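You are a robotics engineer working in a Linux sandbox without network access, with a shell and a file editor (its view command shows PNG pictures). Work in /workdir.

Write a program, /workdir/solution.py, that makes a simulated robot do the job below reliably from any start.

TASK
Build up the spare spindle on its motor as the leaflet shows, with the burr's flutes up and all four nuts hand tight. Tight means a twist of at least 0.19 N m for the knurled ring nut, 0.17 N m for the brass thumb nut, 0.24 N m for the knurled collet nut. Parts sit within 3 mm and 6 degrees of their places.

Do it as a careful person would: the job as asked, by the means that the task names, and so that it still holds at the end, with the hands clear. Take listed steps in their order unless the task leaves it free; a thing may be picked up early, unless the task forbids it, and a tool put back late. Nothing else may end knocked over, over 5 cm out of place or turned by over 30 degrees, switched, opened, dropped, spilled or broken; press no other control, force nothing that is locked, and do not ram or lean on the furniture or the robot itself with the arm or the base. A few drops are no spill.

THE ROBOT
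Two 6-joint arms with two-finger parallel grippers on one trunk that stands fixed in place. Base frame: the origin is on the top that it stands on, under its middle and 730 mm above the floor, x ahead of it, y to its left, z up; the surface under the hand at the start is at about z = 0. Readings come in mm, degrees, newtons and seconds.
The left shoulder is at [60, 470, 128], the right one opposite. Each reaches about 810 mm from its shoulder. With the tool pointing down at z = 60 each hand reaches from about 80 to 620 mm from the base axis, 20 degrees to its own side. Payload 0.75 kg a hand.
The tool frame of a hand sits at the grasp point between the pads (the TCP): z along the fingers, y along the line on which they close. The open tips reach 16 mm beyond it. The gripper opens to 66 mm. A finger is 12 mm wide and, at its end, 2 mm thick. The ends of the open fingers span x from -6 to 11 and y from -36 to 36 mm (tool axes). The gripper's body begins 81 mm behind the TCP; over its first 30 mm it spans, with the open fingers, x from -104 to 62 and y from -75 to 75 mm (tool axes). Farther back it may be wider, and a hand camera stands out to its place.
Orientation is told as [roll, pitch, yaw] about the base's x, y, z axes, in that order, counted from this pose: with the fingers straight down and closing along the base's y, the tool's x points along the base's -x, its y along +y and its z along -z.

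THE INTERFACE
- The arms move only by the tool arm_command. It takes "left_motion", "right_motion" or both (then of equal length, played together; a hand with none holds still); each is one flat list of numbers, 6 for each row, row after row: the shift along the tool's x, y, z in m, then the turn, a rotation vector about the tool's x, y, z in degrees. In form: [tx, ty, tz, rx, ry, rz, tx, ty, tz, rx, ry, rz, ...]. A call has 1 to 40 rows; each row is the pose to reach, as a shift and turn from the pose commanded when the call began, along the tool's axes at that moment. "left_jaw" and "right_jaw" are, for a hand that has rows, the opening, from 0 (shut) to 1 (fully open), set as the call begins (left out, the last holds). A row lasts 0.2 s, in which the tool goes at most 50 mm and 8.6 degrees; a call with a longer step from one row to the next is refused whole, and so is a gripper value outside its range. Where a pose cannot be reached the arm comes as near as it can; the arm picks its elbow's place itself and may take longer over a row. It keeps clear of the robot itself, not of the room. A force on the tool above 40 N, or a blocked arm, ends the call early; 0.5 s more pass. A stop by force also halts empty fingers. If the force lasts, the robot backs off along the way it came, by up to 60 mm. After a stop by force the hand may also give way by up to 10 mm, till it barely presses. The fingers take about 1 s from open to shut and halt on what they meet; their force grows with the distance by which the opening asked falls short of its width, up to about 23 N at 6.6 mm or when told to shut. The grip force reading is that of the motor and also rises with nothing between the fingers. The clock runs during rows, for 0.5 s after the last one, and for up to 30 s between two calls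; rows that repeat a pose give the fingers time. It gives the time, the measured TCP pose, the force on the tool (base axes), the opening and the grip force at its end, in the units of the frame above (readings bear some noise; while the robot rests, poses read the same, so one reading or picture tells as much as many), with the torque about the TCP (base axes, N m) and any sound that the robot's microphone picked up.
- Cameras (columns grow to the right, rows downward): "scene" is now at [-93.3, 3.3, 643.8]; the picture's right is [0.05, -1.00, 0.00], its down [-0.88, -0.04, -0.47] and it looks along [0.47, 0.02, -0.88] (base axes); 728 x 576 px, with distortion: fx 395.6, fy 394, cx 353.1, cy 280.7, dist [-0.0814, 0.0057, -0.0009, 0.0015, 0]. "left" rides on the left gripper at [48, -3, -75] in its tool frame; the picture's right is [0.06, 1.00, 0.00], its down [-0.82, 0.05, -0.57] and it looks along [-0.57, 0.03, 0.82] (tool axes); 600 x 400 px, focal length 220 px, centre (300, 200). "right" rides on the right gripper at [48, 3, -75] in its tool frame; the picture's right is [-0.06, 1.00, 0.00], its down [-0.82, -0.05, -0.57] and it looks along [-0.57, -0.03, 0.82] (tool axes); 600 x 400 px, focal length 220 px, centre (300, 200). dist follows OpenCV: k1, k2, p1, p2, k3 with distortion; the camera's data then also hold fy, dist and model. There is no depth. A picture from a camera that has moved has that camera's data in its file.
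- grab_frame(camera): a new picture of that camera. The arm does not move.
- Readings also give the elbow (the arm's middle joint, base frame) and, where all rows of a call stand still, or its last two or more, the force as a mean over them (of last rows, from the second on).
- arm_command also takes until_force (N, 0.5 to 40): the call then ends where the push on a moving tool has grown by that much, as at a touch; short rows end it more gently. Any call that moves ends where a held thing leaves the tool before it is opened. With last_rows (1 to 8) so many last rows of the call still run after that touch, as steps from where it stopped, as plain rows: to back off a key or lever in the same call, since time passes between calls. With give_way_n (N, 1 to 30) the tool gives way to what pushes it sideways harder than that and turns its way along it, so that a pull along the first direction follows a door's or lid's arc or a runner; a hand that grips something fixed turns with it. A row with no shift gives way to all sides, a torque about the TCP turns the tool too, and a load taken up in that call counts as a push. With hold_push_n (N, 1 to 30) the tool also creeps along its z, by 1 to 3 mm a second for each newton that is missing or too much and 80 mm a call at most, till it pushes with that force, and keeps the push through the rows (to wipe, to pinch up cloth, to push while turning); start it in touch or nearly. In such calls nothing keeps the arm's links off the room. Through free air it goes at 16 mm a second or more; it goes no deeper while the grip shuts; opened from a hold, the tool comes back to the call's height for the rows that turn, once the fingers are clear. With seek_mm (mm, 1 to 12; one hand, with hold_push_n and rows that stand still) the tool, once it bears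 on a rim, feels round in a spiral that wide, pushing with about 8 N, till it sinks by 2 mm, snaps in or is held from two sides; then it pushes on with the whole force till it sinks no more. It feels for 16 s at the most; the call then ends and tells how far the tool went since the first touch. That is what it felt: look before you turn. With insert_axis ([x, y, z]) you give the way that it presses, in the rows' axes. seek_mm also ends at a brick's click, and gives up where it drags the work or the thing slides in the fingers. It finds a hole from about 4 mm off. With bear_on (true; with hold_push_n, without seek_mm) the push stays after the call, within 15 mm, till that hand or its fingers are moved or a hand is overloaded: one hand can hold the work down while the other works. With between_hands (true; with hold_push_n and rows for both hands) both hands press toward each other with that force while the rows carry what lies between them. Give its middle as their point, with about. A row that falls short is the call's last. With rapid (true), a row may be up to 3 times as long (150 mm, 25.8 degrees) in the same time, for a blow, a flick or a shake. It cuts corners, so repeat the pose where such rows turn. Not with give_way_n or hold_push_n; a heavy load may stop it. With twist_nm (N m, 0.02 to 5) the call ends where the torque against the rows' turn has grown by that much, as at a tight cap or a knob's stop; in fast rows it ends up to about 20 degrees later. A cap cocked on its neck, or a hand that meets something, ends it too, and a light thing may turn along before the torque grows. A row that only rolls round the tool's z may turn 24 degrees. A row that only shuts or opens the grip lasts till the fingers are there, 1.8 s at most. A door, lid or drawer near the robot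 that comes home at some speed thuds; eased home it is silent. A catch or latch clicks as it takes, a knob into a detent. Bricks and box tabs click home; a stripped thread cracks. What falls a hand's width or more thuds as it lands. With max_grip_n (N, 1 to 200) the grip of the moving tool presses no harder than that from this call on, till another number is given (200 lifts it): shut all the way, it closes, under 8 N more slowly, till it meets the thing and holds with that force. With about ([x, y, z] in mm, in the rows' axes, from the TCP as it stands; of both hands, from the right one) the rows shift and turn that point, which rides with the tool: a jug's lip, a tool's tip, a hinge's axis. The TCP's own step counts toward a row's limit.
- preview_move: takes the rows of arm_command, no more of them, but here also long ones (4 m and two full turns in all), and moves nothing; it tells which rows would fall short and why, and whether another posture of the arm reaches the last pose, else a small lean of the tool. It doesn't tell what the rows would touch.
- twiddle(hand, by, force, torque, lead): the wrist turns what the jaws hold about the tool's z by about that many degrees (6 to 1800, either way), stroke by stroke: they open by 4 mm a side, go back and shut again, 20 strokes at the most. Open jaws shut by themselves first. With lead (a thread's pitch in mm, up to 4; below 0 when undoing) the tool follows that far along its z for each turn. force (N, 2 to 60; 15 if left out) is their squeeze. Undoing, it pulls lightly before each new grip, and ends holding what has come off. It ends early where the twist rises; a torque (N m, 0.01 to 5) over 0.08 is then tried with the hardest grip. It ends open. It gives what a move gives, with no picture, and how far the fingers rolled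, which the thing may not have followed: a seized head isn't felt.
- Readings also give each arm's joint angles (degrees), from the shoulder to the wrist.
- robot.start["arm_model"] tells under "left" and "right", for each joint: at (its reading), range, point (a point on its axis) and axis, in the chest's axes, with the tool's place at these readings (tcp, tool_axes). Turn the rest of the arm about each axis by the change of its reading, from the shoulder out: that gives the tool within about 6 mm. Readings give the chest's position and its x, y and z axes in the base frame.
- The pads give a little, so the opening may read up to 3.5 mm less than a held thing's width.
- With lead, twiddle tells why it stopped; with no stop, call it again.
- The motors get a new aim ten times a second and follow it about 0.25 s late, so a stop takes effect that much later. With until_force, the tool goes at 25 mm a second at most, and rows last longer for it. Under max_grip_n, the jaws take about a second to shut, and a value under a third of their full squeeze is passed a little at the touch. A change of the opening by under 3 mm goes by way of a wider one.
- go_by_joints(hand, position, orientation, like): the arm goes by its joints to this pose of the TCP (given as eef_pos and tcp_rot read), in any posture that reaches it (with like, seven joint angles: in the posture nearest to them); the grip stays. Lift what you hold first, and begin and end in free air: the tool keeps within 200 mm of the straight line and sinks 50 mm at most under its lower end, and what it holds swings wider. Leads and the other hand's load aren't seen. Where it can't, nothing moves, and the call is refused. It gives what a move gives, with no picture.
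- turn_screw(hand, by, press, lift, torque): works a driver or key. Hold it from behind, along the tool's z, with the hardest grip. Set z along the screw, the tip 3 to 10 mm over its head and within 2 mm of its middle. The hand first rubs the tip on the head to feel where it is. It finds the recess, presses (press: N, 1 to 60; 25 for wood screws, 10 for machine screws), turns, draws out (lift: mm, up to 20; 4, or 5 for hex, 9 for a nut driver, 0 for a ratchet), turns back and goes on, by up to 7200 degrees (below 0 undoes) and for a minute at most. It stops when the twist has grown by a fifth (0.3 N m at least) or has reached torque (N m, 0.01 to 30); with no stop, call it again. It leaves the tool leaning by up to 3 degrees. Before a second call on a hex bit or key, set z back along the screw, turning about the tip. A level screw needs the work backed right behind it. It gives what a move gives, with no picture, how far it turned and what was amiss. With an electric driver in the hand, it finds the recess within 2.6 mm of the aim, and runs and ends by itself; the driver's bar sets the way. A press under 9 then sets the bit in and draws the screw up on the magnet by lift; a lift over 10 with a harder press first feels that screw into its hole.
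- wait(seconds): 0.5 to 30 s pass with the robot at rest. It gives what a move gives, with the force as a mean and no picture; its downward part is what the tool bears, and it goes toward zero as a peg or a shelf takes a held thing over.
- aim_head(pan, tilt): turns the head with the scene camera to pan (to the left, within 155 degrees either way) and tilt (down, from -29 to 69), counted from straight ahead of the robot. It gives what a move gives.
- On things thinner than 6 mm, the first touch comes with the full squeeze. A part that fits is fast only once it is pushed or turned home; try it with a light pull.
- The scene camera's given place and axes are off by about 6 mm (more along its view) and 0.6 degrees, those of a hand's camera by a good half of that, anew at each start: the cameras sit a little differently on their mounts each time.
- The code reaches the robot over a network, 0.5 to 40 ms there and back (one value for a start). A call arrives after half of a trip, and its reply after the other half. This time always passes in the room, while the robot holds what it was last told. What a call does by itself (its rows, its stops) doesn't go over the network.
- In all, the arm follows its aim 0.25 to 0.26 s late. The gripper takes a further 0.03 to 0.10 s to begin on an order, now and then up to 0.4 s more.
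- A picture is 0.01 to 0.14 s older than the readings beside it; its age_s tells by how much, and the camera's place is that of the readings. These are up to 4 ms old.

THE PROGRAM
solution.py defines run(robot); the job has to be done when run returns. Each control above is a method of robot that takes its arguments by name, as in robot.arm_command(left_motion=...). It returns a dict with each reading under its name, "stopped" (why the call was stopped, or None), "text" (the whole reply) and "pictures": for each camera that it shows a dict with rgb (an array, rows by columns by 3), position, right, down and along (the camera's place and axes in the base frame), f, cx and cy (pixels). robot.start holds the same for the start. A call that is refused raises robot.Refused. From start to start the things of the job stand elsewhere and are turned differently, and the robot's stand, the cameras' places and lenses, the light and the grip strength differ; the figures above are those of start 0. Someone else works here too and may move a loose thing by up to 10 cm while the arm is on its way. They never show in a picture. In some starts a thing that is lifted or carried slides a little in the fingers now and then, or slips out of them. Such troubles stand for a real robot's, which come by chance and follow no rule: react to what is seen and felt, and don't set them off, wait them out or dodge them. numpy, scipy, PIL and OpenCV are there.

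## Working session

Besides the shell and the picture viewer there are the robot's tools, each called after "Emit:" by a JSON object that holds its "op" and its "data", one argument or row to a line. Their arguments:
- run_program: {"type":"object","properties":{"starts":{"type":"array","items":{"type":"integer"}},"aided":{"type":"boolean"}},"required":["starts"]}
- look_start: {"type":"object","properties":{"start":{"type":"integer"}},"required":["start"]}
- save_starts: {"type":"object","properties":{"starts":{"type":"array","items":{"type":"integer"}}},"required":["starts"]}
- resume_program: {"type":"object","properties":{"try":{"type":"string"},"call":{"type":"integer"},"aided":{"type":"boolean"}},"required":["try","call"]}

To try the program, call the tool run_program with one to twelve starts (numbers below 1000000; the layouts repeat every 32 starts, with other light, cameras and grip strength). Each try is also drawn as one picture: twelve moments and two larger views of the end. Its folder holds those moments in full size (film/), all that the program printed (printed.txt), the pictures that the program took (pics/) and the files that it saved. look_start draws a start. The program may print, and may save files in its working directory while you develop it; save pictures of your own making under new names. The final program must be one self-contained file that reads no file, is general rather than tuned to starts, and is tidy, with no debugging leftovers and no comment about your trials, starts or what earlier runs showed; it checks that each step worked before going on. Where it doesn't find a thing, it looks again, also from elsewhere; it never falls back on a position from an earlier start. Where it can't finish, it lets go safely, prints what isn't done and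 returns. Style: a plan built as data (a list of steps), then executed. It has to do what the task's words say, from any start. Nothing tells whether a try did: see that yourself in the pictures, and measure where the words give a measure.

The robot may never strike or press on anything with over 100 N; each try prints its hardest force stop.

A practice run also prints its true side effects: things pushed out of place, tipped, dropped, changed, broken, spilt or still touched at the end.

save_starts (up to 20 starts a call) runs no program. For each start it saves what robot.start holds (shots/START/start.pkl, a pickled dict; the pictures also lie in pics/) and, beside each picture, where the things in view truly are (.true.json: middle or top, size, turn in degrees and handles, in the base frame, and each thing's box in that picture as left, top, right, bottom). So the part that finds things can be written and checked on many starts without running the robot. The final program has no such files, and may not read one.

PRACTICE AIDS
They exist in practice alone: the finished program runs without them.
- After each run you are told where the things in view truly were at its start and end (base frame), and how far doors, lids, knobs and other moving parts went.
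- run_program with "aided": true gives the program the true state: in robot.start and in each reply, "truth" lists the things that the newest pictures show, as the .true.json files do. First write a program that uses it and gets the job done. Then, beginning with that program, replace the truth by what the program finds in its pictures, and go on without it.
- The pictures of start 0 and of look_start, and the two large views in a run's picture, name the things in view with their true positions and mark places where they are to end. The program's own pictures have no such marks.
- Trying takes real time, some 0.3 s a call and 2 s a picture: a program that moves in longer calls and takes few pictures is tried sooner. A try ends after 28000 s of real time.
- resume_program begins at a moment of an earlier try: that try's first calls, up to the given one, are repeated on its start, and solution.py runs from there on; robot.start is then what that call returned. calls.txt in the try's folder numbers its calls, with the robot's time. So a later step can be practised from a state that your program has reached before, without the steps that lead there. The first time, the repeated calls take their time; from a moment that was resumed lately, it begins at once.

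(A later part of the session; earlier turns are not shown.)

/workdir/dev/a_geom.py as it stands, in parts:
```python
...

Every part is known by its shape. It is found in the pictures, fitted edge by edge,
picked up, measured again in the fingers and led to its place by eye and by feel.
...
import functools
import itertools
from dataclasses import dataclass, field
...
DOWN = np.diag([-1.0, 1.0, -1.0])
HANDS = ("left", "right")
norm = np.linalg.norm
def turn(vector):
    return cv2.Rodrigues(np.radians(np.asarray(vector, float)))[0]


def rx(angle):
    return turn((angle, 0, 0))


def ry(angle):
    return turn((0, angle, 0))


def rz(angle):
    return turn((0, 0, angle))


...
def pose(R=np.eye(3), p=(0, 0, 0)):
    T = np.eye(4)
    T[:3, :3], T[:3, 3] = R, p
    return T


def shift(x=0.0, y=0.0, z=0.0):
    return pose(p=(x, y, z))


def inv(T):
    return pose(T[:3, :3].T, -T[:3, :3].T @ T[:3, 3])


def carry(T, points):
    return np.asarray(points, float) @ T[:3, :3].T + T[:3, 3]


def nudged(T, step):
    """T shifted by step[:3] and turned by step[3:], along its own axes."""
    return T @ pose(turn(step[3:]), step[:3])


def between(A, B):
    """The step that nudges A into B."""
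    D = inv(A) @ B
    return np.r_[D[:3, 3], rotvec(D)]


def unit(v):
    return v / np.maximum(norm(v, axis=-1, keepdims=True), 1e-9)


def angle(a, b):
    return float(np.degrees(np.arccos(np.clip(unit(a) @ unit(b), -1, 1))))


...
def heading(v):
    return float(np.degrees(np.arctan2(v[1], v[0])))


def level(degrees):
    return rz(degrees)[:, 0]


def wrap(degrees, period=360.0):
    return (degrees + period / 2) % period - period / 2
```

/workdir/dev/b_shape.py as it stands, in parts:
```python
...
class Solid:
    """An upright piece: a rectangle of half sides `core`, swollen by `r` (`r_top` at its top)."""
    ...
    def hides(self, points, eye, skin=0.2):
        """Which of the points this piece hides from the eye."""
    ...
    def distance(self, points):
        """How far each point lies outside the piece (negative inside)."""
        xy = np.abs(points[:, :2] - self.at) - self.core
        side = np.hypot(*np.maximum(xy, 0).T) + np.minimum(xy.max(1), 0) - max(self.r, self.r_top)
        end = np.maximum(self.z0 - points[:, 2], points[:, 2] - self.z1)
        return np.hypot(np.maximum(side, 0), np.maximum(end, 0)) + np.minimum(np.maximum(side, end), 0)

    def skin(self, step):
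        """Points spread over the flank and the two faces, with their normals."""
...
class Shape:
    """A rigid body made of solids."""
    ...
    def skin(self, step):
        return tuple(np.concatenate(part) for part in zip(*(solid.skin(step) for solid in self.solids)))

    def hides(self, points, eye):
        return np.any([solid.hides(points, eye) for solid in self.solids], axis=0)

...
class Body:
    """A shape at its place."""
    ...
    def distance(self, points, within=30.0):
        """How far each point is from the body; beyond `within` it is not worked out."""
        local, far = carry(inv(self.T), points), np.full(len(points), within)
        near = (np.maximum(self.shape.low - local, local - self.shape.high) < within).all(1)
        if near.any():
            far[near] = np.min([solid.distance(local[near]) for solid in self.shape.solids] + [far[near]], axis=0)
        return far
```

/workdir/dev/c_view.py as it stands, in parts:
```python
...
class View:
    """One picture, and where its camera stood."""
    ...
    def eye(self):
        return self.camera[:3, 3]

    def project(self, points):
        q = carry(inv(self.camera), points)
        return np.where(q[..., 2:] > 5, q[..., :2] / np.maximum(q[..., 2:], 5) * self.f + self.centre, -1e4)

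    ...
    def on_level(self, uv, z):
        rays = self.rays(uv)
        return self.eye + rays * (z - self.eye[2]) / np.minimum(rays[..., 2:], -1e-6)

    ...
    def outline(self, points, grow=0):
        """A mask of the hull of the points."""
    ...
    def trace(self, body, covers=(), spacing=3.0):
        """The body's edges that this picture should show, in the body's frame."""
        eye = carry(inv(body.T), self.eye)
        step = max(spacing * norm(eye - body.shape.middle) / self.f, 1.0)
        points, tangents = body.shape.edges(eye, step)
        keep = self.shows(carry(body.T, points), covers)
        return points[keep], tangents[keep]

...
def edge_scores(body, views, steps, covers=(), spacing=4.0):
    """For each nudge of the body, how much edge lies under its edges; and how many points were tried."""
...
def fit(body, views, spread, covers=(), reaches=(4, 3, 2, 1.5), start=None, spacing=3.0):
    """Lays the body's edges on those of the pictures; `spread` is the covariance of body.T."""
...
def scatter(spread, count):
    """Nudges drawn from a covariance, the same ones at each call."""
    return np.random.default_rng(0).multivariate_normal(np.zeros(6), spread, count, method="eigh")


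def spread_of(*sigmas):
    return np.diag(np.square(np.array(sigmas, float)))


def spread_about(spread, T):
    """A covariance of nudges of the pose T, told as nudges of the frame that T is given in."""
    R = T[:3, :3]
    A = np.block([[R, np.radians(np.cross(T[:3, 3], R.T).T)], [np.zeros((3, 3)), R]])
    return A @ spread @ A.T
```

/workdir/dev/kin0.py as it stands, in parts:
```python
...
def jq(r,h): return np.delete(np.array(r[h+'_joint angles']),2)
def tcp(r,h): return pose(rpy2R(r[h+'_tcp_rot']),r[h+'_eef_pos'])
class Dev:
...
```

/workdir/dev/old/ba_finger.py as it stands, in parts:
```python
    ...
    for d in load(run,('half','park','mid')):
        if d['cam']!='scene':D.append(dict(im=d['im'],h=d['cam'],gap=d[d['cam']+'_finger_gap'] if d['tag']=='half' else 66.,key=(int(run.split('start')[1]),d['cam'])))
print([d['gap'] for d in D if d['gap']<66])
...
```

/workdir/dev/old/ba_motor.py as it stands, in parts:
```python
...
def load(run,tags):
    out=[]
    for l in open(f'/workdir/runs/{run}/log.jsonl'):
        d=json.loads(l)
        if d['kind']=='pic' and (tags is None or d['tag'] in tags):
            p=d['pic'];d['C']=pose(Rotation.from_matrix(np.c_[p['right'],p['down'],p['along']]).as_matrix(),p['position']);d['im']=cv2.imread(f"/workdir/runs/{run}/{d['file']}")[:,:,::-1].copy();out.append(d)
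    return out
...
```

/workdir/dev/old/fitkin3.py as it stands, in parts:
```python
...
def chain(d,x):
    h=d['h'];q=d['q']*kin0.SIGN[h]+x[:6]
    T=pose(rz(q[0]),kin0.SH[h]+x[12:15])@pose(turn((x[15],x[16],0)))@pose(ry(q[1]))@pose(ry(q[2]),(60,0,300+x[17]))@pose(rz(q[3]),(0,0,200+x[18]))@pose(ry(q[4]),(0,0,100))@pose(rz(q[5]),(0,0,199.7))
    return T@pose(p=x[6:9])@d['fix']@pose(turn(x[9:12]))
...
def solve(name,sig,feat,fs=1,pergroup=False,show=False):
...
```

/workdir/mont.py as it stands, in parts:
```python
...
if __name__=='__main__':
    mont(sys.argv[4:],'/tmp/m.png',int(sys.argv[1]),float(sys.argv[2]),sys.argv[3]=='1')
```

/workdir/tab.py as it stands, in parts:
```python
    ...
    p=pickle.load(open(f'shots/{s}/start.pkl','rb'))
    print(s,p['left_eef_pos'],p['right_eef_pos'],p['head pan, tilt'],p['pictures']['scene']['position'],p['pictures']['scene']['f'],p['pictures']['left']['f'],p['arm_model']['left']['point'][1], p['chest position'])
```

```bash
cd /workdir/dev; cat > d_arm.py <<'E'
from c_view import *

# ---------------------------------------------------------------- the arms

SHOULDERS = {"left": np.array([60.0, 470.0, 128.0]), "right": np.array([60.0, -470.0, 128.0])}
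UPPER_ARM, ELBOW_OFFSET, FOREARM, WRIST = 300.0, 60.0, 300.0, 199.7
LOWEST = np.array([-170.0, -100.0, 22.0, -165.0, 12.0, -168.0])
HIGHEST = np.array([170.0, 67.0, 165.0, 165.0, 121.0, 168.0])
LENSES = {"left": pose(turn((-28.07, -26.44, 83.62)), (47.9, -3.0, -74.0)),
          "right": pose(turn((-26.87, -28.49, 90.17)), (47.9, 2.9, -74.3))}
JAW, TIP = 66.0, 16.2

# The arm as a chain of single motions: (which of the six, joint or None, fixed amount, how far it may be off).
CHAIN = (
    (0, None, 0, 7.0), (1, None, 0, 7.0), (2, None, 0, 4.0), (3, None, 0, 0.4), (4, None, 0, 0.4),
    (5, 0, 0, 2.2), (3, None, 0, 0.3), (0, None, 0, 1.0), (4, 1, 0, 1.2),
    (0, None, ELBOW_OFFSET, 1.0), (2, None, UPPER_ARM, 2.0), (3, None, 0, 0.15), (4, 2, 0, 1.2),
    (2, None, FOREARM, 2.0), (0, None, 0, 0.5), (1, None, 0, 0.7), (5, 3, 0, 2.2), (4, 4, 0, 2.2),
    (3, None, 0, 0.15), (2, None, WRIST, 1.5), (5, 5, 0, 2.2))
DOUBT = np.array([link[3] for link in CHAIN] + [0.6, 0.6, 0.6, 0.3, 0.3, 0.3])

# One finger: x, y outward from the pad, z. Its outline at some heights, and the edges its camera sees.
FINGER = ((16.5, -4.0, 8.0, 0.0, 2.0), (-35.0, -19.5, 19.0, 4.8, 24.5), (-55.0, -26.0, 22.0, 6.8, 32.0),
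          (-81.0, -26.0, 24.0, 8.0, 36.0))
FINGER_EDGES = np.array([
    [5.85, 0, 16.14, -3.85, 0.2, 16.18], [-2.26, 0.39, 14.43, -24.19, 6.18, -49.54],
    [8.36, 1.7, 16.81, 18.8, 24.29, -35.02], [7.1, 5.1, -27.69, 10.64, 7.33, -46.91],
    [13.28, 7.07, -46.35, 20.61, 8.16, -54.19], [7.47, 8.07, -55.4, 18.69, 8.37, -55.26]]).reshape(-1, 2, 3)
PALM = Shape(Solid(-108, -81, 2, (21, 73)), Solid(-200, -108, 10, (22, 32)),
             Solid(-105, -72, 2, (15, 16), (45, 0)), Solid(-150, -105, 2, (38, 21), (-64, 0)))


def link_pose(which, amount):
    T = np.eye(4)
    if which < 3:
        T[which, 3] = amount
    else:
        i, j, c, s = (which + 1) % 3, (which + 2) % 3, math.cos(math.radians(amount)), math.sin(math.radians(amount))
        T[i, i], T[i, j], T[j, i], T[j, j] = c, -s, s, c
    return T


def link_poses(shoulder, q, errors=np.zeros(len(CHAIN))):
    """The frame after each motion of the chain; the last one is the tool."""
    frames = [shoulder]
    for (which, joint, amount, _), error in zip(CHAIN, errors):
        amount = (amount if joint is None else q[joint]) + error
        frames.append(frames[-1] @ link_pose(which, amount) if amount else frames[-1])
    return frames[1:]


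def joints_for(T):
    """Joint angles that put the tool of a faultless arm at T, told from its shoulder; the elbow is up."""
    x, y, z = T[:3, 3] - WRIST * T[:3, 2]
    upper, offset = math.hypot(UPPER_ARM, ELBOW_OFFSET), math.atan2(ELBOW_OFFSET, UPPER_ARM)
    bend = math.acos(min(1, max(-1, (x * x + y * y + z * z - upper ** 2 - FOREARM ** 2) / (2 * upper * FOREARM))))
    lift = math.atan2(math.hypot(x, y), z) - math.atan2(FOREARM * math.sin(bend), upper + FOREARM * math.cos(bend))
    q = np.degrees([math.atan2(y, x), lift - offset, bend + offset])
    M = (link_pose(5, q[0]) @ link_pose(4, q[1] + q[2]))[:3, :3].T @ T[:3, :3]
    return np.r_[q, np.degrees([math.atan2(M[1, 2], M[0, 2]), math.acos(min(1, M[2, 2])), math.atan2(M[2, 1], -M[2, 0])])]


def joint_room(q):
    """Degrees between a posture and the nearest limit."""
    return float(np.minimum(q - LOWEST, HIGHEST - q).min())


def both_fingers(points, gap):
    points = points + (0, gap / 2, 0)
    return np.r_[points, points * (1, -1, 1)]


@functools.cache
def finger_skin():
    heights = np.r_[np.arange(16.5, -8, -3.0), np.arange(-11, -82, -7.0)]
    rings = np.array([np.interp(-heights, -np.array(FINGER)[:, 0], column) for column in np.array(FINGER).T]).T
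    return np.array([(x, y, z) for z, x0, x1, y0, y1 in rings
                     for x in np.linspace(x0, x1, 7) for y in np.linspace(y0, y1, 4)
                     if x in (x0, x1) or y in (y0, y1)])


def gripper_skin(gap):
    return np.r_[both_fingers(finger_skin(), gap), PALM.skin(12)[0]]


class FingerEdges:
    """The open fingers as a shape that can be fitted in their own camera's picture."""
    middle = np.zeros(3)

    @staticmethod
    def edges(eye, step):
        share = np.linspace(0.12, 0.88, 14)[:, None, None]
        points = (FINGER_EDGES[:, 0] * (1 - share) + FINGER_EDGES[:, 1] * share).reshape(-1, 3)
        tangents = np.tile(unit(FINGER_EDGES[:, 1] - FINGER_EDGES[:, 0]), (len(share), 1))
        return both_fingers(points, JAW), both_fingers(tangents, 0)


def camera_of(picture):
    axes = np.c_[picture["right"], picture["down"], picture["along"]]
    return pose(Rotation.from_matrix(axes).as_matrix(), picture["position"])


class Arm:
    """One arm: where its tool truly is, learnt from its pictures of the motor, and how to move it there.

    True poses are told in the motor's frame; `q` are joint angles as the motors read them.
    """

    def __init__(self, robot, hand, stand):
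        self.robot, self.hand = robot, hand
        self.shoulder = pose(p=SHOULDERS[hand])
        self.root = stand @ self.shoulder
        self.note(robot.start)
        self.aim = self.read_pose
        picture = robot.start["pictures"][hand]
        self.told_lens = inv(self.read_pose) @ camera_of(picture)
        self.lens = self.find_lens(picture)
        self.errors, self.doubt = np.zeros(len(DOUBT)), np.diag(DOUBT ** 2)
        self.sights, self.drift = [], np.eye(4)
        self.sag, self.play, self.way = np.zeros(6), np.array([0.2, 0.5, 0.45, 0.35, 0.4, 0.3]), np.zeros(6)

    # -- readings

    def note(self, reply):
        self.reply = reply
        roll, pitch, yaw = reply[self.hand + "_tcp_rot"]
        self.read_pose = pose(rz(yaw) @ ry(pitch) @ rx(roll) @ DOWN, reply[self.hand + "_eef_pos"])
        self.q = joints_for(inv(self.shoulder) @ self.read_pose)
        self.gap = reply[self.hand + "_finger_gap"]

    @property
    def tool(self):
        return self.tool_at(self.q)

    def tool_at(self, q):
        return self.drift @ link_poses(self.root, q, self.errors)[-1]

    def joints(self, T, rounds=3):
        """The readings at which the tool is truly at T."""
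        home = inv(self.root)
        q = wanted = joints_for(home @ T)
        for _ in range(rounds):
            q = q + wrap(wanted - joints_for(home @ self.tool_at(q)))
        return q

    # -- learning where the hand is

    def find_lens(self, picture):
        """Where the camera sits on the hand, from the fingers in its picture."""
        view, fingers = View(picture, LENSES[self.hand]), Body(FingerEdges, np.eye(4))
        steps = np.array([(*xyz, 0, 0, 0) for xyz in itertools.product(np.arange(-11, 11.1, 0.8), repeat=3)])
        start = nudged(fingers.T, steps[edge_scores(fingers, [view], steps)[0].argmax()])
        found = fit(fingers, [view], spread_of(4, 4, 4, 0.15, 0.15, 0.15), start=start)
        return inv(found.T) @ LENSES[self.hand]

    def camera_at(self, q):
        """The camera's pose, and how it moves with each error of the chain."""
        frames = link_poses(self.root, q, self.errors)
        camera = nudged(frames[-1] @ self.lens, self.errors[-6:])
        moves = np.zeros((6, len(DOUBT)))
        for k, (frame, which) in enumerate(zip(frames + [camera] * 6, [link[0] for link in CHAIN] + list(range(6)))):
            axis = frame[:3, which % 3]
            moves[:, k] = np.r_[axis, 0, 0, 0] if which < 3 else np.r_[np.radians(np.cross(frame[:3, 3], axis)), axis]
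        return camera, moves

    @property
    def mount(self):
        return nudged(self.lens, self.errors[-6:])

    def snap(self):
        """A new picture, placed by what is known of the arm, with the fingers masked."""
        picture = self.robot.grab_frame(camera=self.hand)["pictures"][self.hand]
        self.q = joints_for(inv(self.shoulder) @ camera_of(picture) @ inv(self.told_lens))
        view = View(picture, self.mount)
        for finger in np.split(both_fingers(finger_skin(), self.gap), 2):
            view.open[view.outline(finger, 4) > 0] = 0
        view.q, view.camera = self.q, self.camera_at(self.q)[0]
        return view

    def sight(self, view, rig, covers=()):
        """Fits the rig in a picture and learns from it; tells whether it was there."""
        camera, moves = self.camera_at(view.q)
        floor = spread_about(spread_of(0.2, 0.2, 0.2, 0.05, 0.05, 0.05), camera)
        spread = moves @ self.doubt @ moves.T + floor
        view.camera, start = camera, rig.T
        blur = math.sqrt(np.trace(spread[3:, 3:]))
        if blur > 0.4:
            for size in (1.7, 0.15, 0.02):
                steps = scatter(spread * size, 1500)
                start = nudged(start, steps[edge_scores(Body(rig.shape, start), [view], steps, covers, 9)[0].argmax()])
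        found = fit(rig, [view], 4 * spread, covers, (6, 4, 3, 2, 1.5) if blur > 0.4 else (3, 2, 1.5), start, 4)
        view.share, self.drift = found.share, np.eye(4)
        if found.share * found.count < (80 if blur > 0.4 else 30) or found.share < 0.3:
            return False
        view.camera = inv(found.T) @ camera
        self.sights.append((view.q, view.camera, np.linalg.solve(np.eye(6) + found.sharpness @ floor, found.sharpness)))
        self.learn()
        self.drift = view.camera @ inv(self.camera_at(view.q)[0])
        return True

    def learn(self):
        """The errors of the chain that best explain all sights so far."""
        for _ in range(3 if len(self.sights) < 6 else 1):
            sharpness, pull = np.diag(DOUBT ** -2), -self.errors / DOUBT ** 2
            for q, seen, weight in self.sights:
                camera, moves = self.camera_at(q)
                miss = between(np.eye(4), seen @ inv(camera))
                if len(self.sights) > 4 and q is not self.sights[-1][0]:
                    weight = weight / (1 + miss @ weight @ miss / 20)
                sharpness += moves.T @ weight @ moves
                pull += moves.T @ weight @ miss
            self.doubt = np.linalg.inv(sharpness)
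            self.errors = self.errors + self.doubt @ pull

    # -- moving

    def order(self, aims, jaw=None, **options):
        """Sends poses, as the robot reads them, as rows. Tells why it stopped, if it did."""
        while aims:
            rows = list(itertools.takewhile(lambda row: norm(row[3:]) < 150, (between(self.aim, T) for T in aims[:40])))
            call = {self.hand + "_motion": (np.array(rows) * (1e-3, 1e-3, 1e-3, 1, 1, 1)).ravel().tolist()}
            if jaw is not None:
                call[self.hand + "_jaw"] = float(np.clip(jaw / JAW, 0, 1))
            self.note(self.robot.arm_command(**call, **options))
            if self.reply["stopped"]:
                self.aim = self.aim_after_stop([self.aim] + aims[:len(rows)])
                return self.reply["stopped"]
            self.aim, aims = aims[len(rows) - 1], aims[len(rows):]
        return None

    def aim_after_stop(self, aims):
        if "row's line" not in self.reply["stopped"]:
            return self.read_pose
        points = [nudged(A, share * between(A, B)) for A, B in itertools.pairwise(aims) for share in np.linspace(0, 1, 21)]
        return min(points, key=lambda T: norm(T[:3, 3] - self.read_pose[:3, 3]))

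    def follow(self, path, jaw=None, **options):
        """Moves through postures. Each joint is aimed past its goal by what its friction takes."""
        stuck, way = self.q, self.way
        told, aims = joints_for(inv(self.shoulder) @ self.aim), [self.aim]
        for q in path:
            moves = np.abs(q - stuck) > (0.02, 0.02, 0.02, 0.06, 0.06, 0.15)
            way, stuck = np.where(moves, np.sign(q - stuck), way), np.where(moves, q, stuck)
            before, told = told, np.where(moves, q + self.sag + way * self.play, told)
            for pieces in itertools.count(1):
                piece = [link_poses(self.shoulder, before + (told - before) * (k + 1) / pieces)[-1] for k in range(pieces)]
                steps = [between(A, B) for A, B in itertools.pairwise(aims[-1:] + piece)]
                if all(norm(step[:3]) < 49.5 and norm(step[3:]) < 8.5 for step in steps):
                    break
            aims += piece
        began = self.q
        stopped = self.order(aims[1:], jaw, **options)
        if not stopped:
            self.learn_friction(told - self.q, way, stuck != began, np.abs(stuck - began).max() < 4)
        return stopped

    def learn_friction(self, lag, way, moved, near):
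        surprise = np.clip(lag - self.sag - way * self.play, -1.0, 1.0) * moved
        turned = near & (way * self.way < 0)
        self.play = np.clip(self.play + 0.35 * surprise * way * turned, 0.05, 0.9)
        self.sag = np.where(moved, np.clip(lag - way * self.play, -2.5, 2.5), self.sag)
        self.way = way

    def glide(self, T, step=12.0, jaw=None, rests=0, **options):
        """Moves the tool straight to T, by about `step` a row."""
        start = self.tool
        move = between(start, T)
        rows = max(1, math.ceil(max(norm(move[:3]), 3 * norm(move[3:])) / step))
        path = [self.joints(nudged(start, move * (k + 1) / rows)) for k in range(rows)]
        return self.follow(path + path[-1:] * rests, jaw, **options)

    def settle(self, T, near=0.5, tries=4):
        """Corrects till the tool is that near T."""
        for _ in range(tries):
            miss = between(self.tool, T)
            if norm(miss[:3]) < near and norm(miss[3:]) < near + 0.3 or self.glide(T):
                break

    def set_jaw(self, opening, rows=1, **options):
        return self.order([self.aim] * rows, opening, **options)

    def reset_aim(self):
        """Gives the arm its aim outright, after a call that has shifted it by an unknown amount."""
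        angles = Rotation.from_matrix(self.aim[:3, :3] @ DOWN).as_euler("xyz", degrees=True)
        self.note(self.robot.go_by_joints(hand=self.hand, position=self.aim[:3, 3].tolist(), orientation=angles.tolist()))
E
sed -i 's/^import itertools/import itertools\nimport math/' a_geom.py
cat > e_parts.py <<'E'
from d_arm import *

# ---------------------------------------------------------------- the kit

MAT, FLANGE, SHAFT_STEP, SHAFT_TOP, STUD_TOP = 12.0, 94.1, 164.5, 216.5, 190.5
STUDS, DOWEL_HOLES = ((0, 49), (0, -49)), ((28, 28), (-28, -28))
BURR_HOLE = (95, -290)

BOARD = Solid(0, MAT, 1, (128, 338), (15.2, 0), rims=(False, True))
RIG = Shape(
    BOARD,
    Solid(MAT, 12.3, 0.2, (7, 75), (-103.8, 0), rims=(False, True)),
    Solid(MAT, 24.2, 3, (17.2, 97), (95, -209.7), rims=(False, True), holes_below=(),
          holes=((95, -130, 4.1), (95, -180, 4.1), (95, -235, 7.5))),
    Solid(MAT, 20.2, 2, (56.9, 66.8), rims=(False, True)),
    Solid(20, 78.5, 5, (30, 35), rims=(False, False)),
    Solid(78.5, FLANGE, 5.5, (32.5, 54.5), holes=tuple((*at, 4.7) for at in DOWEL_HOLES), holes_below=()),
    Solid(FLANGE, SHAFT_STEP, 12.3),
    Solid(SHAFT_STEP, SHAFT_TOP, 10.7, holes=((0, 0, 8.5),), holes_below=(), rims=(False, True)),
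    *(Solid(FLANGE, STUD_TOP, 2.7, at=at) for at in STUDS))


def ring(height, outer, inner, **more):
    return Solid(0, height, outer, holes=((0, 0, inner),), **more)


@dataclass(eq=False)
class Kind:
    name: str
    shape: Shape


DOWEL = Kind("steel dowel", Shape(Solid(0, 30, 4)))
SHIELD = Kind("end shield", Shape(
    Solid(0, 12, 5, (33, 55), holes=tuple((*at, 4.5) for at in STUDS + DOWEL_HOLES)),
    Solid(12, 22, 21, holes=((0, 0, 13),), holes_below=())))
BEARING = Kind("ball bearing", Shape(ring(12, 23.5, 13, lines=((12, 16), (12, 20), (0, 16), (0, 20)))))
SPACER = Kind("brass spacer", Shape(ring(16, 17, 13)))
RING_NUT = Kind("knurled ring nut", Shape(ring(11, 20, 13)))
HOUSING = Kind("nose housing", Shape(
    Solid(0, 76, 29, holes=((0, 0, 12),), holes_below=((0, 0, 24),)),
    *(Solid(68, 76, 2, (9, 15), (0, side * 43), holes=((0, side * 49, 4.5),)) for side in (1, -1))))
THUMB_NUT = Kind("brass thumb nut", Shape(ring(15, 11, 3.5)))
DUST_RING = Kind("dust ring", Shape(ring(10, 19, 11.5)))
COLLET = Kind("spring collet", Shape(Solid(0, 27, 6, r_top=8.5, holes=((0, 0, 3.5),))))
BURR = Kind("gold trimming burr", Shape(Solid(0, 36, 3), Solid(36, 62, 4.5)))
COLLET_NUT = Kind("knurled collet nut", Shape(Solid(0, 24, 16, holes=((0, 0, 5.5),), holes_below=((0, 0, 11),))))
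KINDS = (DOWEL, SHIELD, BEARING, SPACER, RING_NUT, HOUSING, THUMB_NUT, DUST_RING, COLLET, BURR, COLLET_NUT)


def fixtures(stand):
    """What the arms must keep off besides the kit: table, walls, leaflet and the robot's own feet."""
    room = Shape(Solid(-40, 0, 1, (900, 1200)), Solid(0, 1200, 1, (900, 50), (0, 640)), Solid(0, 1200, 1, (50, 1200), (430, 0)))
    leaflet = Shape(Solid(0, 130, 1, (130, 275), (300, -290)), Solid(130, 275, 1, (115, 275), (320, -290)))
    mast = Shape(Solid(0, 25, 58, at=(8, 0)), Solid(0, 700, 32))
    feet = Shape(*(Solid(0, 15, 112, at=tuple(SHOULDERS[hand][:2])) for hand in HANDS))
    return [Body(room, np.eye(4)), Body(leaflet, np.eye(4)), Body(mast, stand), Body(feet, stand)]
E
cat > /tmp/t1.py <<'E'
import sys,pickle,time;sys.path.insert(0,'/workdir/dev')
from e_parts import *
np.set_printoptions(suppress=True,linewidth=200,precision=2)
S,X=pickle.load(open('/tmp/finger.pkl','rb'))
class R: pass
E=[]
for s in range(36):
    r=R();r.start=pickle.load(open(f'/workdir/shots/{s}/start.pkl','rb'))
    for h in HANDS:
        t=time.time();a=Arm(r,h,np.eye(4));d=between(LENSES[h],pose(a.lens[:3,:3],a.lens[:3,3]))
        E.append(np.r_[a.lens[:3,3]-LENSES[h][:3,3]-np.array(X[s,h])[:3],d[3:],time.time()-t,between(link_poses(a.shoulder,a.q)[-1],a.read_pose)])
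E=np.array(E);print(E.mean(0),E.std(0),abs(E).max(0),sep='\n')
E
python3 /tmp/t1.py
```

```text
[-0.   -0.04  0.   -0.01 -0.02 -0.01  0.29 -0.   -0.    0.   -0.   -0.    0.  ]
[0.07 0.26 0.09 0.1  0.07 0.15 0.04 0.   0.   0.   0.   0.   0.  ]
[0.18 0.85 0.5  0.21 0.16 0.46 0.48 0.   0.   0.   0.   0.   0.  ]
```

```bash
cd /workdir; cat > dev/truth.py <<'E'
import json,numpy as np
def things(s):
    seen={}
    for c in ['scene','left','right']:
        for t in json.load(open(f'/workdir/shots/{s%32}/pics/000_{c}.true.json'))['things']: seen[(t['name'],tuple(t['centre']))]=t
    L=list(seen.values());m=[t for t in L if t['name']=='spindle motor'][0]['centre']
    for t in L: t['p']=np.array(t['centre'])-(m[0],m[1],0)
    return [t for t in L if t['name'] not in('spindle motor','spindle kit board')],m
E
cat > /tmp/t2.py <<'E'
import sys;sys.path.insert(0,'/workdir/dev')
from truth import *
import cv2
im=np.full((620,1000,3),255,np.uint8)
P=lambda p:(int(500-p[1]),int(350-p[0]))
cv2.rectangle(im,P((144,339)),P((-114,-339)),(0,120,0));cv2.rectangle(im,P((59,69)),P((-59,-69)),(0,0,255));cv2.rectangle(im,P((115,-110)),P((75,-310)),(160,120,0))
ab={'steel dowel':'d','end shield':'S','ball bearing':'B','brass spacer':'s','nose housing':'H','dust ring':'o','spring collet':'c','gold trimming burr':'b','knurled ring nut':'R','brass thumb nut':'t','knurled collet nut':'N'}
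n=[]
for s in range(32):
    L,m=things(s);n.append((s,int(m[0]),len(L)))
    for t in L:
        if t['name'] in ab:cv2.putText(im,ab[t['name']],np.add(P(t['p']),(-4,4)),0,.45,(255,0,0) if t['tilt']>5 else (0,0,0))
for mx in(190,240,290):
    for y in(440,-500,-30):cv2.circle(im,P((60-mx if y!=-30 else -mx,y)),6,(0,0,200))
cv2.imwrite('/tmp/m.png',im[:,:,::-1]);print(n)
E
python3 /tmp/t2.py
```

```text
[(0, 240, 14), (1, 190, 15), (2, 290, 14), (3, 290, 14), (4, 290, 14), (5, 290, 14), (6, 290, 14), (7, 290, 14), (8, 290, 14), (9, 290, 14), (10, 290, 14), (11, 290, 14), (12, 290, 14), (13, 240, 15), (14, 290, 14), (15, 190, 15), (16, 290, 14), (17, 290, 14), (18, 240, 15), (19, 290, 14), (20, 290, 14), (21, 290, 14), (22, 290, 15), (23, 290, 14), (24, 290, 14), (25, 290, 14), (26, 290, 14), (27, 190, 14), (28, 290, 14), (29, 240, 15), (30, 290, 15), (31, 190, 15)]
```

View /tmp/m.png

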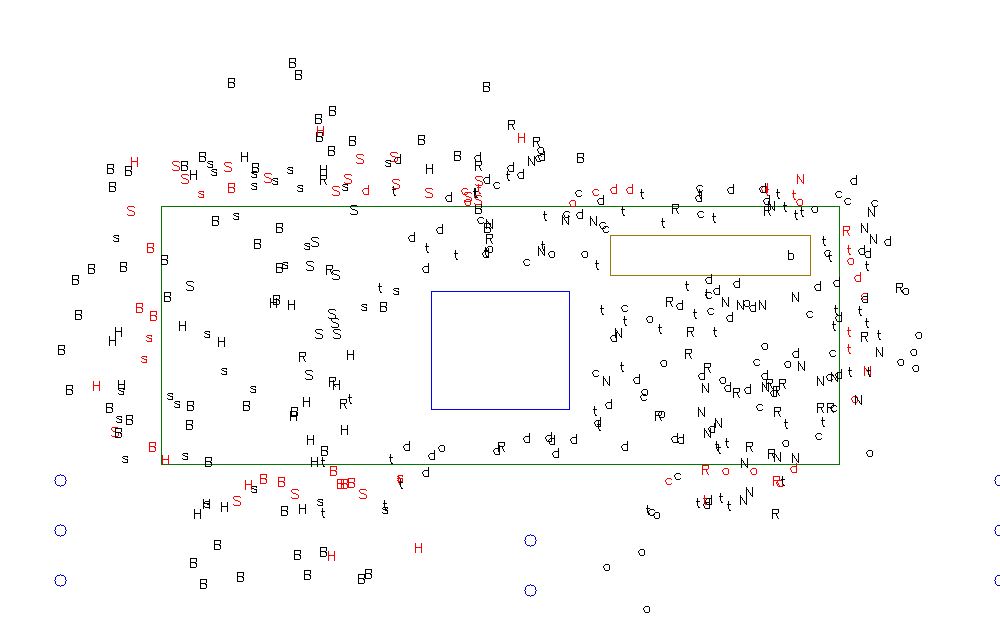

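```bash
cd /workdir/dev; cat > f_plan.py <<'E'
from e_parts import *

# ---------------------------------------------------------------- moving among things


class Trouble(Exception):
    """A move or a step did not come out as it should."""


def facing(azimuth, lean, at=(0, 0, 0)):
    """A tool pose whose camera looks along the azimuth, its fingers leaning that way from straight down."""
    return pose(rz(azimuth) @ ry(-lean) @ DOWN, at)


def room_for(points, bodies, radii=0.0, within=30.0):
    """How near the points (or balls) come to the bodies."""
    within += np.max(radii)
    middle = points.mean(0)
    reach = norm(points - middle, axis=1).max() + within
    near = [body for body in bodies if norm(body.middle - middle) < reach + body.shape.radius]
    return min([(body.distance(points, within) - radii).min() for body in near] + [within - np.max(radii)])


def arm_balls(arm, q):
    """Middles and radii of balls that cover the upper arm and the forearm."""
    frames = link_poses(arm.root, q, arm.errors)
    shoulder, elbow, wrist = (frames[k][:3, 3] for k in (8, 10, 13))
    corner = shoulder + UPPER_ARM * frames[8][:3, 2]
    balls = np.r_[np.linspace(shoulder, corner, 6)[2:], np.linspace(elbow, wrist, 8)]
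    return balls, np.r_[[30] * 4, 38, [32] * 5, 42, 45]


def clearance(arm, q, bodies, load=None, within=30.0):
    """The room round an arm in a posture; `load` are points of what it holds, in the tool's frame."""
    points = gripper_skin(arm.gap)[::2]
    points = carry(arm.tool_at(q), points if load is None else np.r_[points, load])
    balls, radii = arm_balls(arm, q)
    return min(room_for(points, bodies, 0.0, within), room_for(balls, bodies, radii, within) + 15)


def postures(stations, spacing=36.0):
    """Postures from station to station, about `spacing` mm of the hand's way apart."""
    path = []
    for a, b in itertools.pairwise(stations):
        A, B = (link_poses(np.eye(4), q)[-1] for q in (a, b))
        way = max(norm(A[:3, 3] - B[:3, 3]), 5.0 * np.abs(b - a).max(), 5.0 * norm(between(A, B)[3:]))
        count = max(1, math.ceil(way / spacing))
        path += [a + (b - a) * (k + 1) / count for k in range(count)]
    return path


def raised(arm, q, height):
    """The posture with the tool lifted to a height, drawn in and tipped forward as far as that needs."""
    T = arm.tool_at(q)
    if T[2, 3] >= height:
        return q
    inward = -level(heading(T[:3, 3] - arm.root[:3, 3]))
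    for back, tip in sorted(itertools.product((0, 30, 70, 120, 180), (0, 15, 30, 50)), key=lambda v: v[0] + 3 * v[1]):
        R = turn(np.cross(UP, inward) * tip) @ T[:3, :3]
        up = arm.joints(pose(R, np.r_[T[:2, 3], height] + back * inward), 1)
        if joint_room(up) > 0 and np.abs(up - q).max() < 110:
            return up
    return q


def route(arm, goal, bodies, load=None, margin=22.0):
    """A path of postures to the goal that keeps off the bodies."""
    start = arm.q
    ends = [(arm.tool_at(q)[:3, 3], clearance(arm, q, bodies, load, margin)) for q in (start, goal)]
    ways = [[start, goal]]
    for height in (130, 190, 250, 310, 370, 430):
        up, down = raised(arm, start, height), raised(arm, goal, height)
        ways += [[start, up, goal], [start, down, goal], [start, up, down, goal]]
        rest = raised(arm, np.array([(start[0] + goal[0]) / 2, -20, 110, 0, 90, (start[5] + goal[5]) / 2]), height)
        ways.append([start, up, rest, down, goal])
    unique = {np.round(np.unique(way, axis=0), 1).tobytes(): way for way in ways}
    paths = [postures([q for k, q in enumerate(way) if k == 0 or q is not way[k - 1]]) for way in unique.values()]
    best, least = None, np.inf
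    for path in sorted(paths, key=len):
        lack = 0.0
        for a, b in itertools.pairwise([start] + path):
            for q in ((a + b) / 2, b):
                at = arm.tool_at(q)[:3, 3]
                need = min([margin] + [room - 1.0 + 0.25 * norm(at - end) for end, room in ends])
                lack = max(lack, (need - clearance(arm, q, bodies, load, margin)) / max(need, 1.0))
            if lack >= least:
                break
        if lack < least:
            best, least = path, lack
        if least <= 0:
            break
    if least > 0.6:
        raise Trouble(f"no free way for the {arm.hand} arm")
    return best


def viewpoint(arm, target, bodies, azimuth, lean, distance, margin=30.0, load=None):
    """A posture, near the wish, from which the hand's camera has the target in plain view."""
    ray = np.array([-0.33, 0.0, 0.944])
    options = itertools.product((0, 20, -20, 40, -40, 70, -70, 100, -100), (0, 12, -12, 25, 40, 55), (0, 35, 80, 130))
    for swerve, tip, back in sorted(options, key=lambda v: abs(v[0]) + 1.5 * abs(v[1]) + 0.6 * v[2]):
        T = facing(azimuth + swerve, lean + tip, target) @ pose(p=-arm.lens[:3, 3] - ray * (distance + back))
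        q = arm.joints(T, 1)
        if joint_room(q) > 3 and clearance(arm, q, bodies, load, margin) >= margin - 0.01:
            eye = carry(T, arm.lens[:3, 3])
            if not any(body.hides(np.array([target + 22 * unit(eye - target)]), eye)[0] for body in bodies):
                return arm.joints(T)
    return None
E
cat > g_find.py <<'E'
from f_plan import *

# ---------------------------------------------------------------- finding things


def head_view(robot):
    picture = robot.grab_frame(camera="scene")["pictures"]["scene"]
    return View(picture, camera_of(picture))


def find_motor(view):
    """The motor's pose in the base frame, from a head picture placed in that frame; None if it isn't seen."""
    r, g, b = np.moveaxis(view.soft, 2, 0)
    blue = cv2.morphologyEx(((b > 1.35 * r + 4) & (b > 1.12 * g)).astype(np.uint8), cv2.MORPH_CLOSE, np.ones((9, 9)))
    _, _, stats, middles = cv2.connectedComponentsWithStats(blue)
    best = None
    for k in 1 + np.argsort(-stats[1:, cv2.CC_STAT_AREA])[:3]:
        body = Body(RIG, shift(*view.on_level(middles[k], 20)[:2]) @ shift(25))
        for size, swing_ in ((60, 12), (12, 3), (4, 1)):
            steps = np.array([(x, y, 0, 0, 0, a) for x in np.linspace(-size, size, 21)
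                              for y in np.linspace(-size, size, 21) for a in np.linspace(-swing_, swing_, 9)])
            body.T = nudged(body.T, steps[edge_scores(body, [view], steps, spacing=6)[0].argmax()])
        found = fit(body, [view], spread_of(8, 8, 8, 0.7, 0.7, 2), reaches=(5, 4, 3, 2, 1.5))
        if best is None or found.share * found.count > best.share * best.count:
            best = found
    return best.T if best and best.share > 0.3 else None
E
cat > /tmp/t3.py <<'E'
import sys,pickle,time;sys.path.insert(0,'/workdir/dev')
from g_find import *
from truth import things
np.set_printoptions(suppress=True,linewidth=200,precision=1)
for s in range(0,36,2):
    st=pickle.load(open(f'/workdir/shots/{s}/start.pkl','rb'));p=st['pictures']['scene'];t=time.time()
    M=find_motor(View(p,camera_of(p)));L,m=things(s)
    print(s,st['head pan, tilt'],None if M is None else between(shift(m[0],m[1]),M),round(time.time()-t,1),[(t['name'],t['p'],t['size'],t['yaw']) for t in L if 'leaf' in t['name'] or t['size'][0]>130])
E
python3 /tmp/t3.py
```

```text
0 [2.8, 62.2] [ 1.5  4.3  3.3  0.5  0.  -0.1] 1.1 []
2 [10.3, 66.4] [ 7.6 -0.4 -1.9 -0.4 -0.2 -0.3] 0.8 []
4 [8.0, 63.2] [ 6.4  3.9 -6.1  0.7 -0.  -0.4] 1.0 []
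6 [7.9, 61.9] [ -5.8  -0.8 -10.5   0.6   0.3  -0.2] 0.9 []
8 [12.4, 50.8] [-7.8  7.3  2.  -0.1  0.2  0.7] 0.9 []
10 [9.7, 62.5] [10.8 -4.7  2.1 -0.3 -0.5 -0.3] 1.0 []
12 [0.8, 59.2] [-2.1 -4.7  0.5 -0.7 -0.   0.3] 1.1 []
14 [12.2, 56.6] [-2.7  7.1  9.1  0.1  0.4  0.2] 1.0 []
16 [14.6, 58.1] [-3.9  4.   1.1  0.3 -0.1 -0.2] 0.9 []
18 [0.2, 58.3] [13.4 -1.7  7.8  0.1 -0.9  0. ] 1.2 [('spindle leaflet', array([ 284., -300.,  133.]), [420.0, 193.0, 265.0], -90.0)]
20 [8.1, 60.3] [-6.7 -3.8 -4.5  0.2  0.3  0.2] 1.1 []
22 [8.6, 65.1] [-1.2 -4.1 -0.5 -0.2 -0.3 -0.5] 0.9 [('spindle leaflet', array([ 284., -300.,  133.]), [420.0, 193.0, 265.0], -90.0)]
24 [2.7, 58.7] [-9.6 -5.6  0.9 -0.2  0.   0.2] 1.0 []
26 [9.6, 61.3] [-6.8 -7.7 -7.4 -0.5  0.2 -0.1] 1.2 []
28 [10.7, 60.6] [  2.1 -24.2   2.4  -1.1  -0.5  -0.3] 1.1 []
30 [4.2, 51.1] [-8.6 -2.2 -1.   0.1  0.1 -0.1] 1.2 [('spindle leaflet', array([ 291., -325.,  133.]), [420.0, 193.0, 265.0], -89.0)]
32 [8.4, 65.8] [ 4.5  4.9 -8.2 -0.1 -0.2  0.3] 1.0 []
34 [2.5, 61.2] [-0.8 -2.5 -6.8 -0.   0.6  0. ] 1.0 []
```

```bash
cd /workdir/dev; cat > h_bench.py <<'E'
from g_find import *

# ---------------------------------------------------------------- the bench

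RESTS = {"left": np.array([-12.0, -35.0, 112.0, 0.0, 100.0, 0.0]), "right": np.array([12.0, -35.0, 112.0, 0.0, 100.0, 0.0])}

# Views that cover the bench: (point looked at, azimuth, lean, distance).
SURVEY = {
    "left": (((0, 130, MAT), -65, -5, 330), ((-130, 200, 0), -100, -10, 260), ((40, 350, 0), -25, -10, 270),
             ((180, 220, 0), -35, 0, 250), ((150, 20, MAT), -75, 10, 250)),
    "right": (((0, -130, MAT), 65, -5, 330), ((-130, -190, 0), 100, -10, 250), ((10, -340, 0), 30, -10, 250),
              ((120, -230, MAT), 60, -10, 240), ((130, -60, MAT), 75, 10, 250))}


class Bench:
    """The robot, and what it knows of the things before it. Poses are told in the motor's frame."""

    def __init__(self, robot):
        self.robot = robot
        self.rig, self.parts, self.views = Body(RIG, np.eye(4)), [], []
        self.stand = self.find_stand()
        self.fixtures = fixtures(self.stand)
        self.arms = {hand: Arm(robot, hand, self.stand) for hand in HANDS}

    def find_stand(self):
        for pan, tilt in ((3, 55), (3, 65), (20, 50), (-15, 50)):
            self.robot.aim_head(pan=pan, tilt=tilt)
            motor = find_motor(head_view(self.robot))
            if motor is not None:
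                return inv(pose(rz(heading(motor[:3, 0])), (*motor[:2, 3], 0)))
        raise Trouble("the motor is not in sight")

    def bodies(self, *but):
        return [self.rig] + self.fixtures + [part for part in self.parts if part not in but]

    def go(self, arm, goal, jaw=None):
        for other in self.arms.values():
            if other is not arm and np.abs(other.q - RESTS[other.hand]).max() > 8:
                other.follow(route(other, RESTS[other.hand], self.bodies()))
        stopped = arm.follow(route(arm, goal, self.bodies(), margin=22 if len(arm.sights) > 1 else 50), jaw)
        if stopped:
            raise Trouble(stopped)

    def look(self, arm):
        view = arm.snap()
        arm.sight(view, self.rig)
        return view

    def survey(self, hand):
        arm = self.arms[hand]
        for target, azimuth, lean, distance in SURVEY[hand]:
            unknown = Body(Shape(Solid(0, 75, 1, (400, 500))), np.eye(4))
            goal = viewpoint(arm, np.array(target, float), self.bodies(), azimuth, lean, distance, 30 if arm.sights else 70)
            if goal is not None:
                self.go(arm, goal)
                self.views.append(self.look(arm))
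E
cat > devtools.py <<'E'
import sys,pickle,time,json
from h_bench import *
np.set_printoptions(suppress=True,linewidth=200,precision=2)
LOG=open('log.txt','a');T0=time.time()
def log(*a): print(f'[{time.time()-T0:5.0f}]',*a,file=LOG,flush=True)
N=[0]
def keep(view,tag,**k):
    N[0]+=1;d=dict(rgb=cv2.imencode('.png',view.rgb)[1],open=cv2.imencode('.png',view.open)[1],f=view.f,centre=view.centre,camera=view.camera,q=getattr(view,'q',None),tag=tag,**k)
    with open('views.pkl','ab') as f: pickle.dump(d,f)
def load(run):
    out=[]
    with open(f'/workdir/runs/{run}/views.pkl','rb') as f:
        while True:
            try:d=pickle.load(f)
            except EOFError:break
            v=View(dict(rgb=cv2.imdecode(d['rgb'],1),f=d['f'],cx=d['centre'][0]+.5,cy=d['centre'][1]+.5),d['camera']);v.open=cv2.imdecode(d['open'],0);v.d=d;v.tag=d['tag'];v.q=d['q'];out.append(v)
    return out
def draw(view,bodies,at=None,half=60,k=3,rot=True,spacing=2.):
    im=cv2.resize(view.rgb,None,fx=k,fy=k,interpolation=cv2.INTER_CUBIC)
    for b in bodies:
        for u in view.project(carry(b.T,view.trace(b,(),spacing)[0])): cv2.circle(im,tuple(np.clip((u+.5)*k-.5,-9,9999).round().astype(int).tolist()),0 if k<4 else 1,(255,0,0) if k<4 else (0,255,255),-1)
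    if at is not None:
        u=np.clip(view.project(np.array(at,float)),half,view.size-half).astype(int);im=im[(u[1]-half)*k:(u[1]+half)*k,(u[0]-half)*k:(u[0]+half)*k]
    return np.ascontiguousarray(im[::-1,::-1] if rot else im)
sys.path.insert(0,'/workdir');from mont import mont
E
cat > ../solution.py <<'E'
import sys;sys.path.insert(0,'/workdir/dev')
from devtools import *
def run(robot):
    b=Bench(robot);log('stand',b.stand[:3,3])
    tr={}
    def truth(r):
        for t in r.get('truth') or []: tr[t['name'],tuple(t['centre'])]=t
    truth(robot.start)
    old=robot.grab_frame
    def gf(**k):
        r=old(**k);truth(r);return r
    robot.grab_frame=gf
    def look(arm,tag='survey'):
        v=arm.snap();C=v.camera;t=time.time();ok=arm.sight(v,b.rig)
        log(arm.hand,tag,ok,round(v.share,2),between(C,v.camera),'drift',between(v.camera,arm.camera_at(v.q)[0]),'t',arm.reply['time'],round(time.time()-t,1));keep(v,tag,hand=arm.hand,ok=ok);return v
    b.look=look
    for h in HANDS: b.arms[h].follow(route(b.arms[h],RESTS[h],b.bodies()))
    keep(head_view(robot),'scene')
    for h in HANDS: b.survey(h);log(h,b.arms[h].errors)
    m=np.array([t for t in tr.values() if t['name']=='spindle motor'][0]['centre'])*(1,1,0)
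    pickle.dump((tr,m,b.stand),open('truth.pkl','wb'))
    L=[t for t in tr.values() if any(t['name']==k.name for k in KINDS)]
    for t in L:
        r=max(t['size'][:2])/2 if t['tilt']<20 else max(t['size'])/2
        b.parts.append(Body(Shape(Solid(*t['foot_top_z'],r)),shift(*(np.array(t['centre'])-m)[:2])));b.parts[-1].t=t
    for h in('right','left'):
        arm=b.arms[h];done=set()
        for p in b.parts:
            n=p.t['name']
            if (p.middle[1]>0)!=(h=='left') or (n,p.t['tilt']>5) in done: continue
            if p.t['tilt']<20 and robot.start['time']>=0 and n=='steel dowel' and False: continue
            done.add((n,p.t['tilt']>5));az=heading(p.middle-arm.root[:3,3]);big=n in('end shield','nose housing')
            for da,lean in((-25,0),(25,45)):
                g=viewpoint(arm,p.middle,b.bodies(p),az+da,lean,190 if big else 125,12)
                if g is None: log('no view',n);continue
                try:b.go(arm,g)
                except Trouble as e: log('trouble',e);continue
                v=look(arm,n)
    arm=b.arms['left']
    for k,at in enumerate(((0,250,120),(-60,200,150),(60,150,200))):
        T=facing(-50,15,at);b.go(arm,arm.joints(T));log('arrive',between(T,arm.tool),arm.sag,arm.play)
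        for dz in(20,10,4,0,0):
            T=shift(0,0,-dz)@T;arm.glide(T);log(' down',dz,between(T,arm.tool),arm.sag,arm.play)
        for d in((1,0,0),(0,-1,0),(-2,1,1)):
            T=shift(*d)@T
            for i in range(3): arm.glide(T);log(' step',d,between(T,arm.tool),arm.sag,arm.play)
        t=arm.reply['time'];arm.reset_aim();log('reset',between(T,arm.tool),arm.reply['time']-t,arm.reply['text'][:300])
    for h in HANDS:pickle.dump((b.arms[h].errors,b.arms[h].lens,b.arms[h].sights),open(h+'.pkl','wb'))
E
cat > /tmp/t4.py <<'E'
import sys;sys.path.insert(0,'/workdir/dev')
import os;os.chdir('/tmp')
from devtools import *
class R: pass
for s,mx in((0,240),(2,290),(1,190)):
  r=R();r.start=pickle.load(open(f'/workdir/shots/{s}/start.pkl','rb'));stand=shift(-mx,-30);B=[Body(RIG,np.eye(4))]+fixtures(stand)
  for h in HANDS:
    a=Arm(r,h,stand);t=time.time();p=route(a,RESTS[h],B);print(h,len(p),a.tool_at(RESTS[h])[:3,3],time.time()-t);a.q=RESTS[h]
    for i,(target,az,lean,d) in enumerate(SURVEY[h]):
        t=time.time();g=viewpoint(a,np.array(target,float),B,az,lean,d,30 if i else 70)
        if g is None: print('none');continue
        p=route(a,g,B,margin=22 if i>1 else 50);a.q=g;print('  ',g.round(),a.tool[:3,3].round(),round(angle(a.tool[:3,2],-UP)),len(p),round(time.time()-t,2))
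E
python3 /tmp/t4.py
```

```text
left 8 [ -4.09 402.61 276.22] 0.06172919273376465
   [-59.  -4.  90.   1.  99.   6.] [-15. 166. 254.] 5 8 0.07
   [-80. -15. 117.   3.  88.  19.] [-127.  206.  175.] 10 5 0.07
   [-22. -17. 117.   0.  90.   3.] [ 34. 355. 185.] 10 11 0.11
   [-31.   7.  94.   0.  79.   4.] [154. 240. 162.] 0 5 0.07
   [-47.  18.  78.  -5.  75.  29.] [136.  79. 166.] 10 6 0.08
right 3 [  -4.09 -462.61  276.22] 0.0349276065826416
   [ 63.   6.  79.  -0. 100.  -2.] [ -14. -168.  250.] 5 9 0.08
   [ 82.  -2. 106.  -3.  86. -18.] [-125. -196.  162.] 10 5 0.07
   [ 38. -14. 119.   1.  85.   8.] [   6. -347.  162.] 10 10 0.11
   [ 34. -10. 118.   8.  59. -29.] [  89. -291.  148.] 15 6 0.1
   [54. 17. 81.  0. 73. -1.] [  98. -112.  162.] 10 6 0.1
left 8 [-54.09 402.61 276.22] 0.05505967140197754
   [-52.   0.  84.   1. 101.  13.] [-17. 173. 260.] 5 8 0.09
   [-69. -14. 115.   5.  88.  30.] [-125.  212.  182.] 10 5 0.07
   [-18. -10. 108.   1.  91.   7.] [ 28. 359. 192.] 10 11 0.12
   [-27.  13.  84.   0.  83.   8.] [148. 246. 168.] 0 5 0.08
   [-42.  24.  68.  -6.  80.  34.] [135.  88. 170.] 10 6 0.08
right 10 [ -54.09 -462.61  276.22] 0.06595349311828613
   [ 57.  12.  71.  -1. 103.  -8.] [ -11. -166.  252.] 5 9 0.07
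   [ 74.   1. 102.  -4.  86. -26.] [-124. -193.  163.] 10 5 0.07
   [ 32.  -6. 110.   0.  86.   2.] [  10. -346.  163.] 10 10 0.1
   [ 29.  -2. 108.   9.  61. -34.] [  91. -290.  150.] 15 6 0.1
   [49. 24. 70.  1. 77. -6.] [ 100. -112.  164.] 10 6 0.1
left 9 [ 45.91 402.61 276.22] 0.06046557426452637
   [-67.  -9.  95.  -0.  99.  -2.] [-12. 168. 255.] 5 8 0.07
   [-90. -16. 118.   2.  88.  10.] [-124.  206.  176.] 10 5 0.07
   [-26. -26. 124.  -0.  92.  -1.] [ 34. 358. 186.] 10 11 0.11
   [-35.  -1. 104.   0.  77.   0.] [155. 243. 163.] 0 5 0.07
   [-51.  12.  87.  -4.  72.  25.] [139.  81. 166.] 10 6 0.08
right 10 [  45.91 -462.61  276.22] 0.06581568717956543
   [ 72.   2.  83.   1. 100.   7.] [ -20. -163.  251.] 5 9 0.08
   [ 89. -16. 121.   0.  73. -11.] [-127. -228.  158.] 2 6 0.08
   [ 47. -21. 124.   3.  86.  17.] [   4. -339.  162.] 10 10 0.1
   [ 46.  -5. 108.   0.  74. -14.] [  99. -258.  161.] 2 5 0.08
   [ 53.   2. 107.  10.  52. -27.] [ 103. -146.  147.] 22 4 0.07
```

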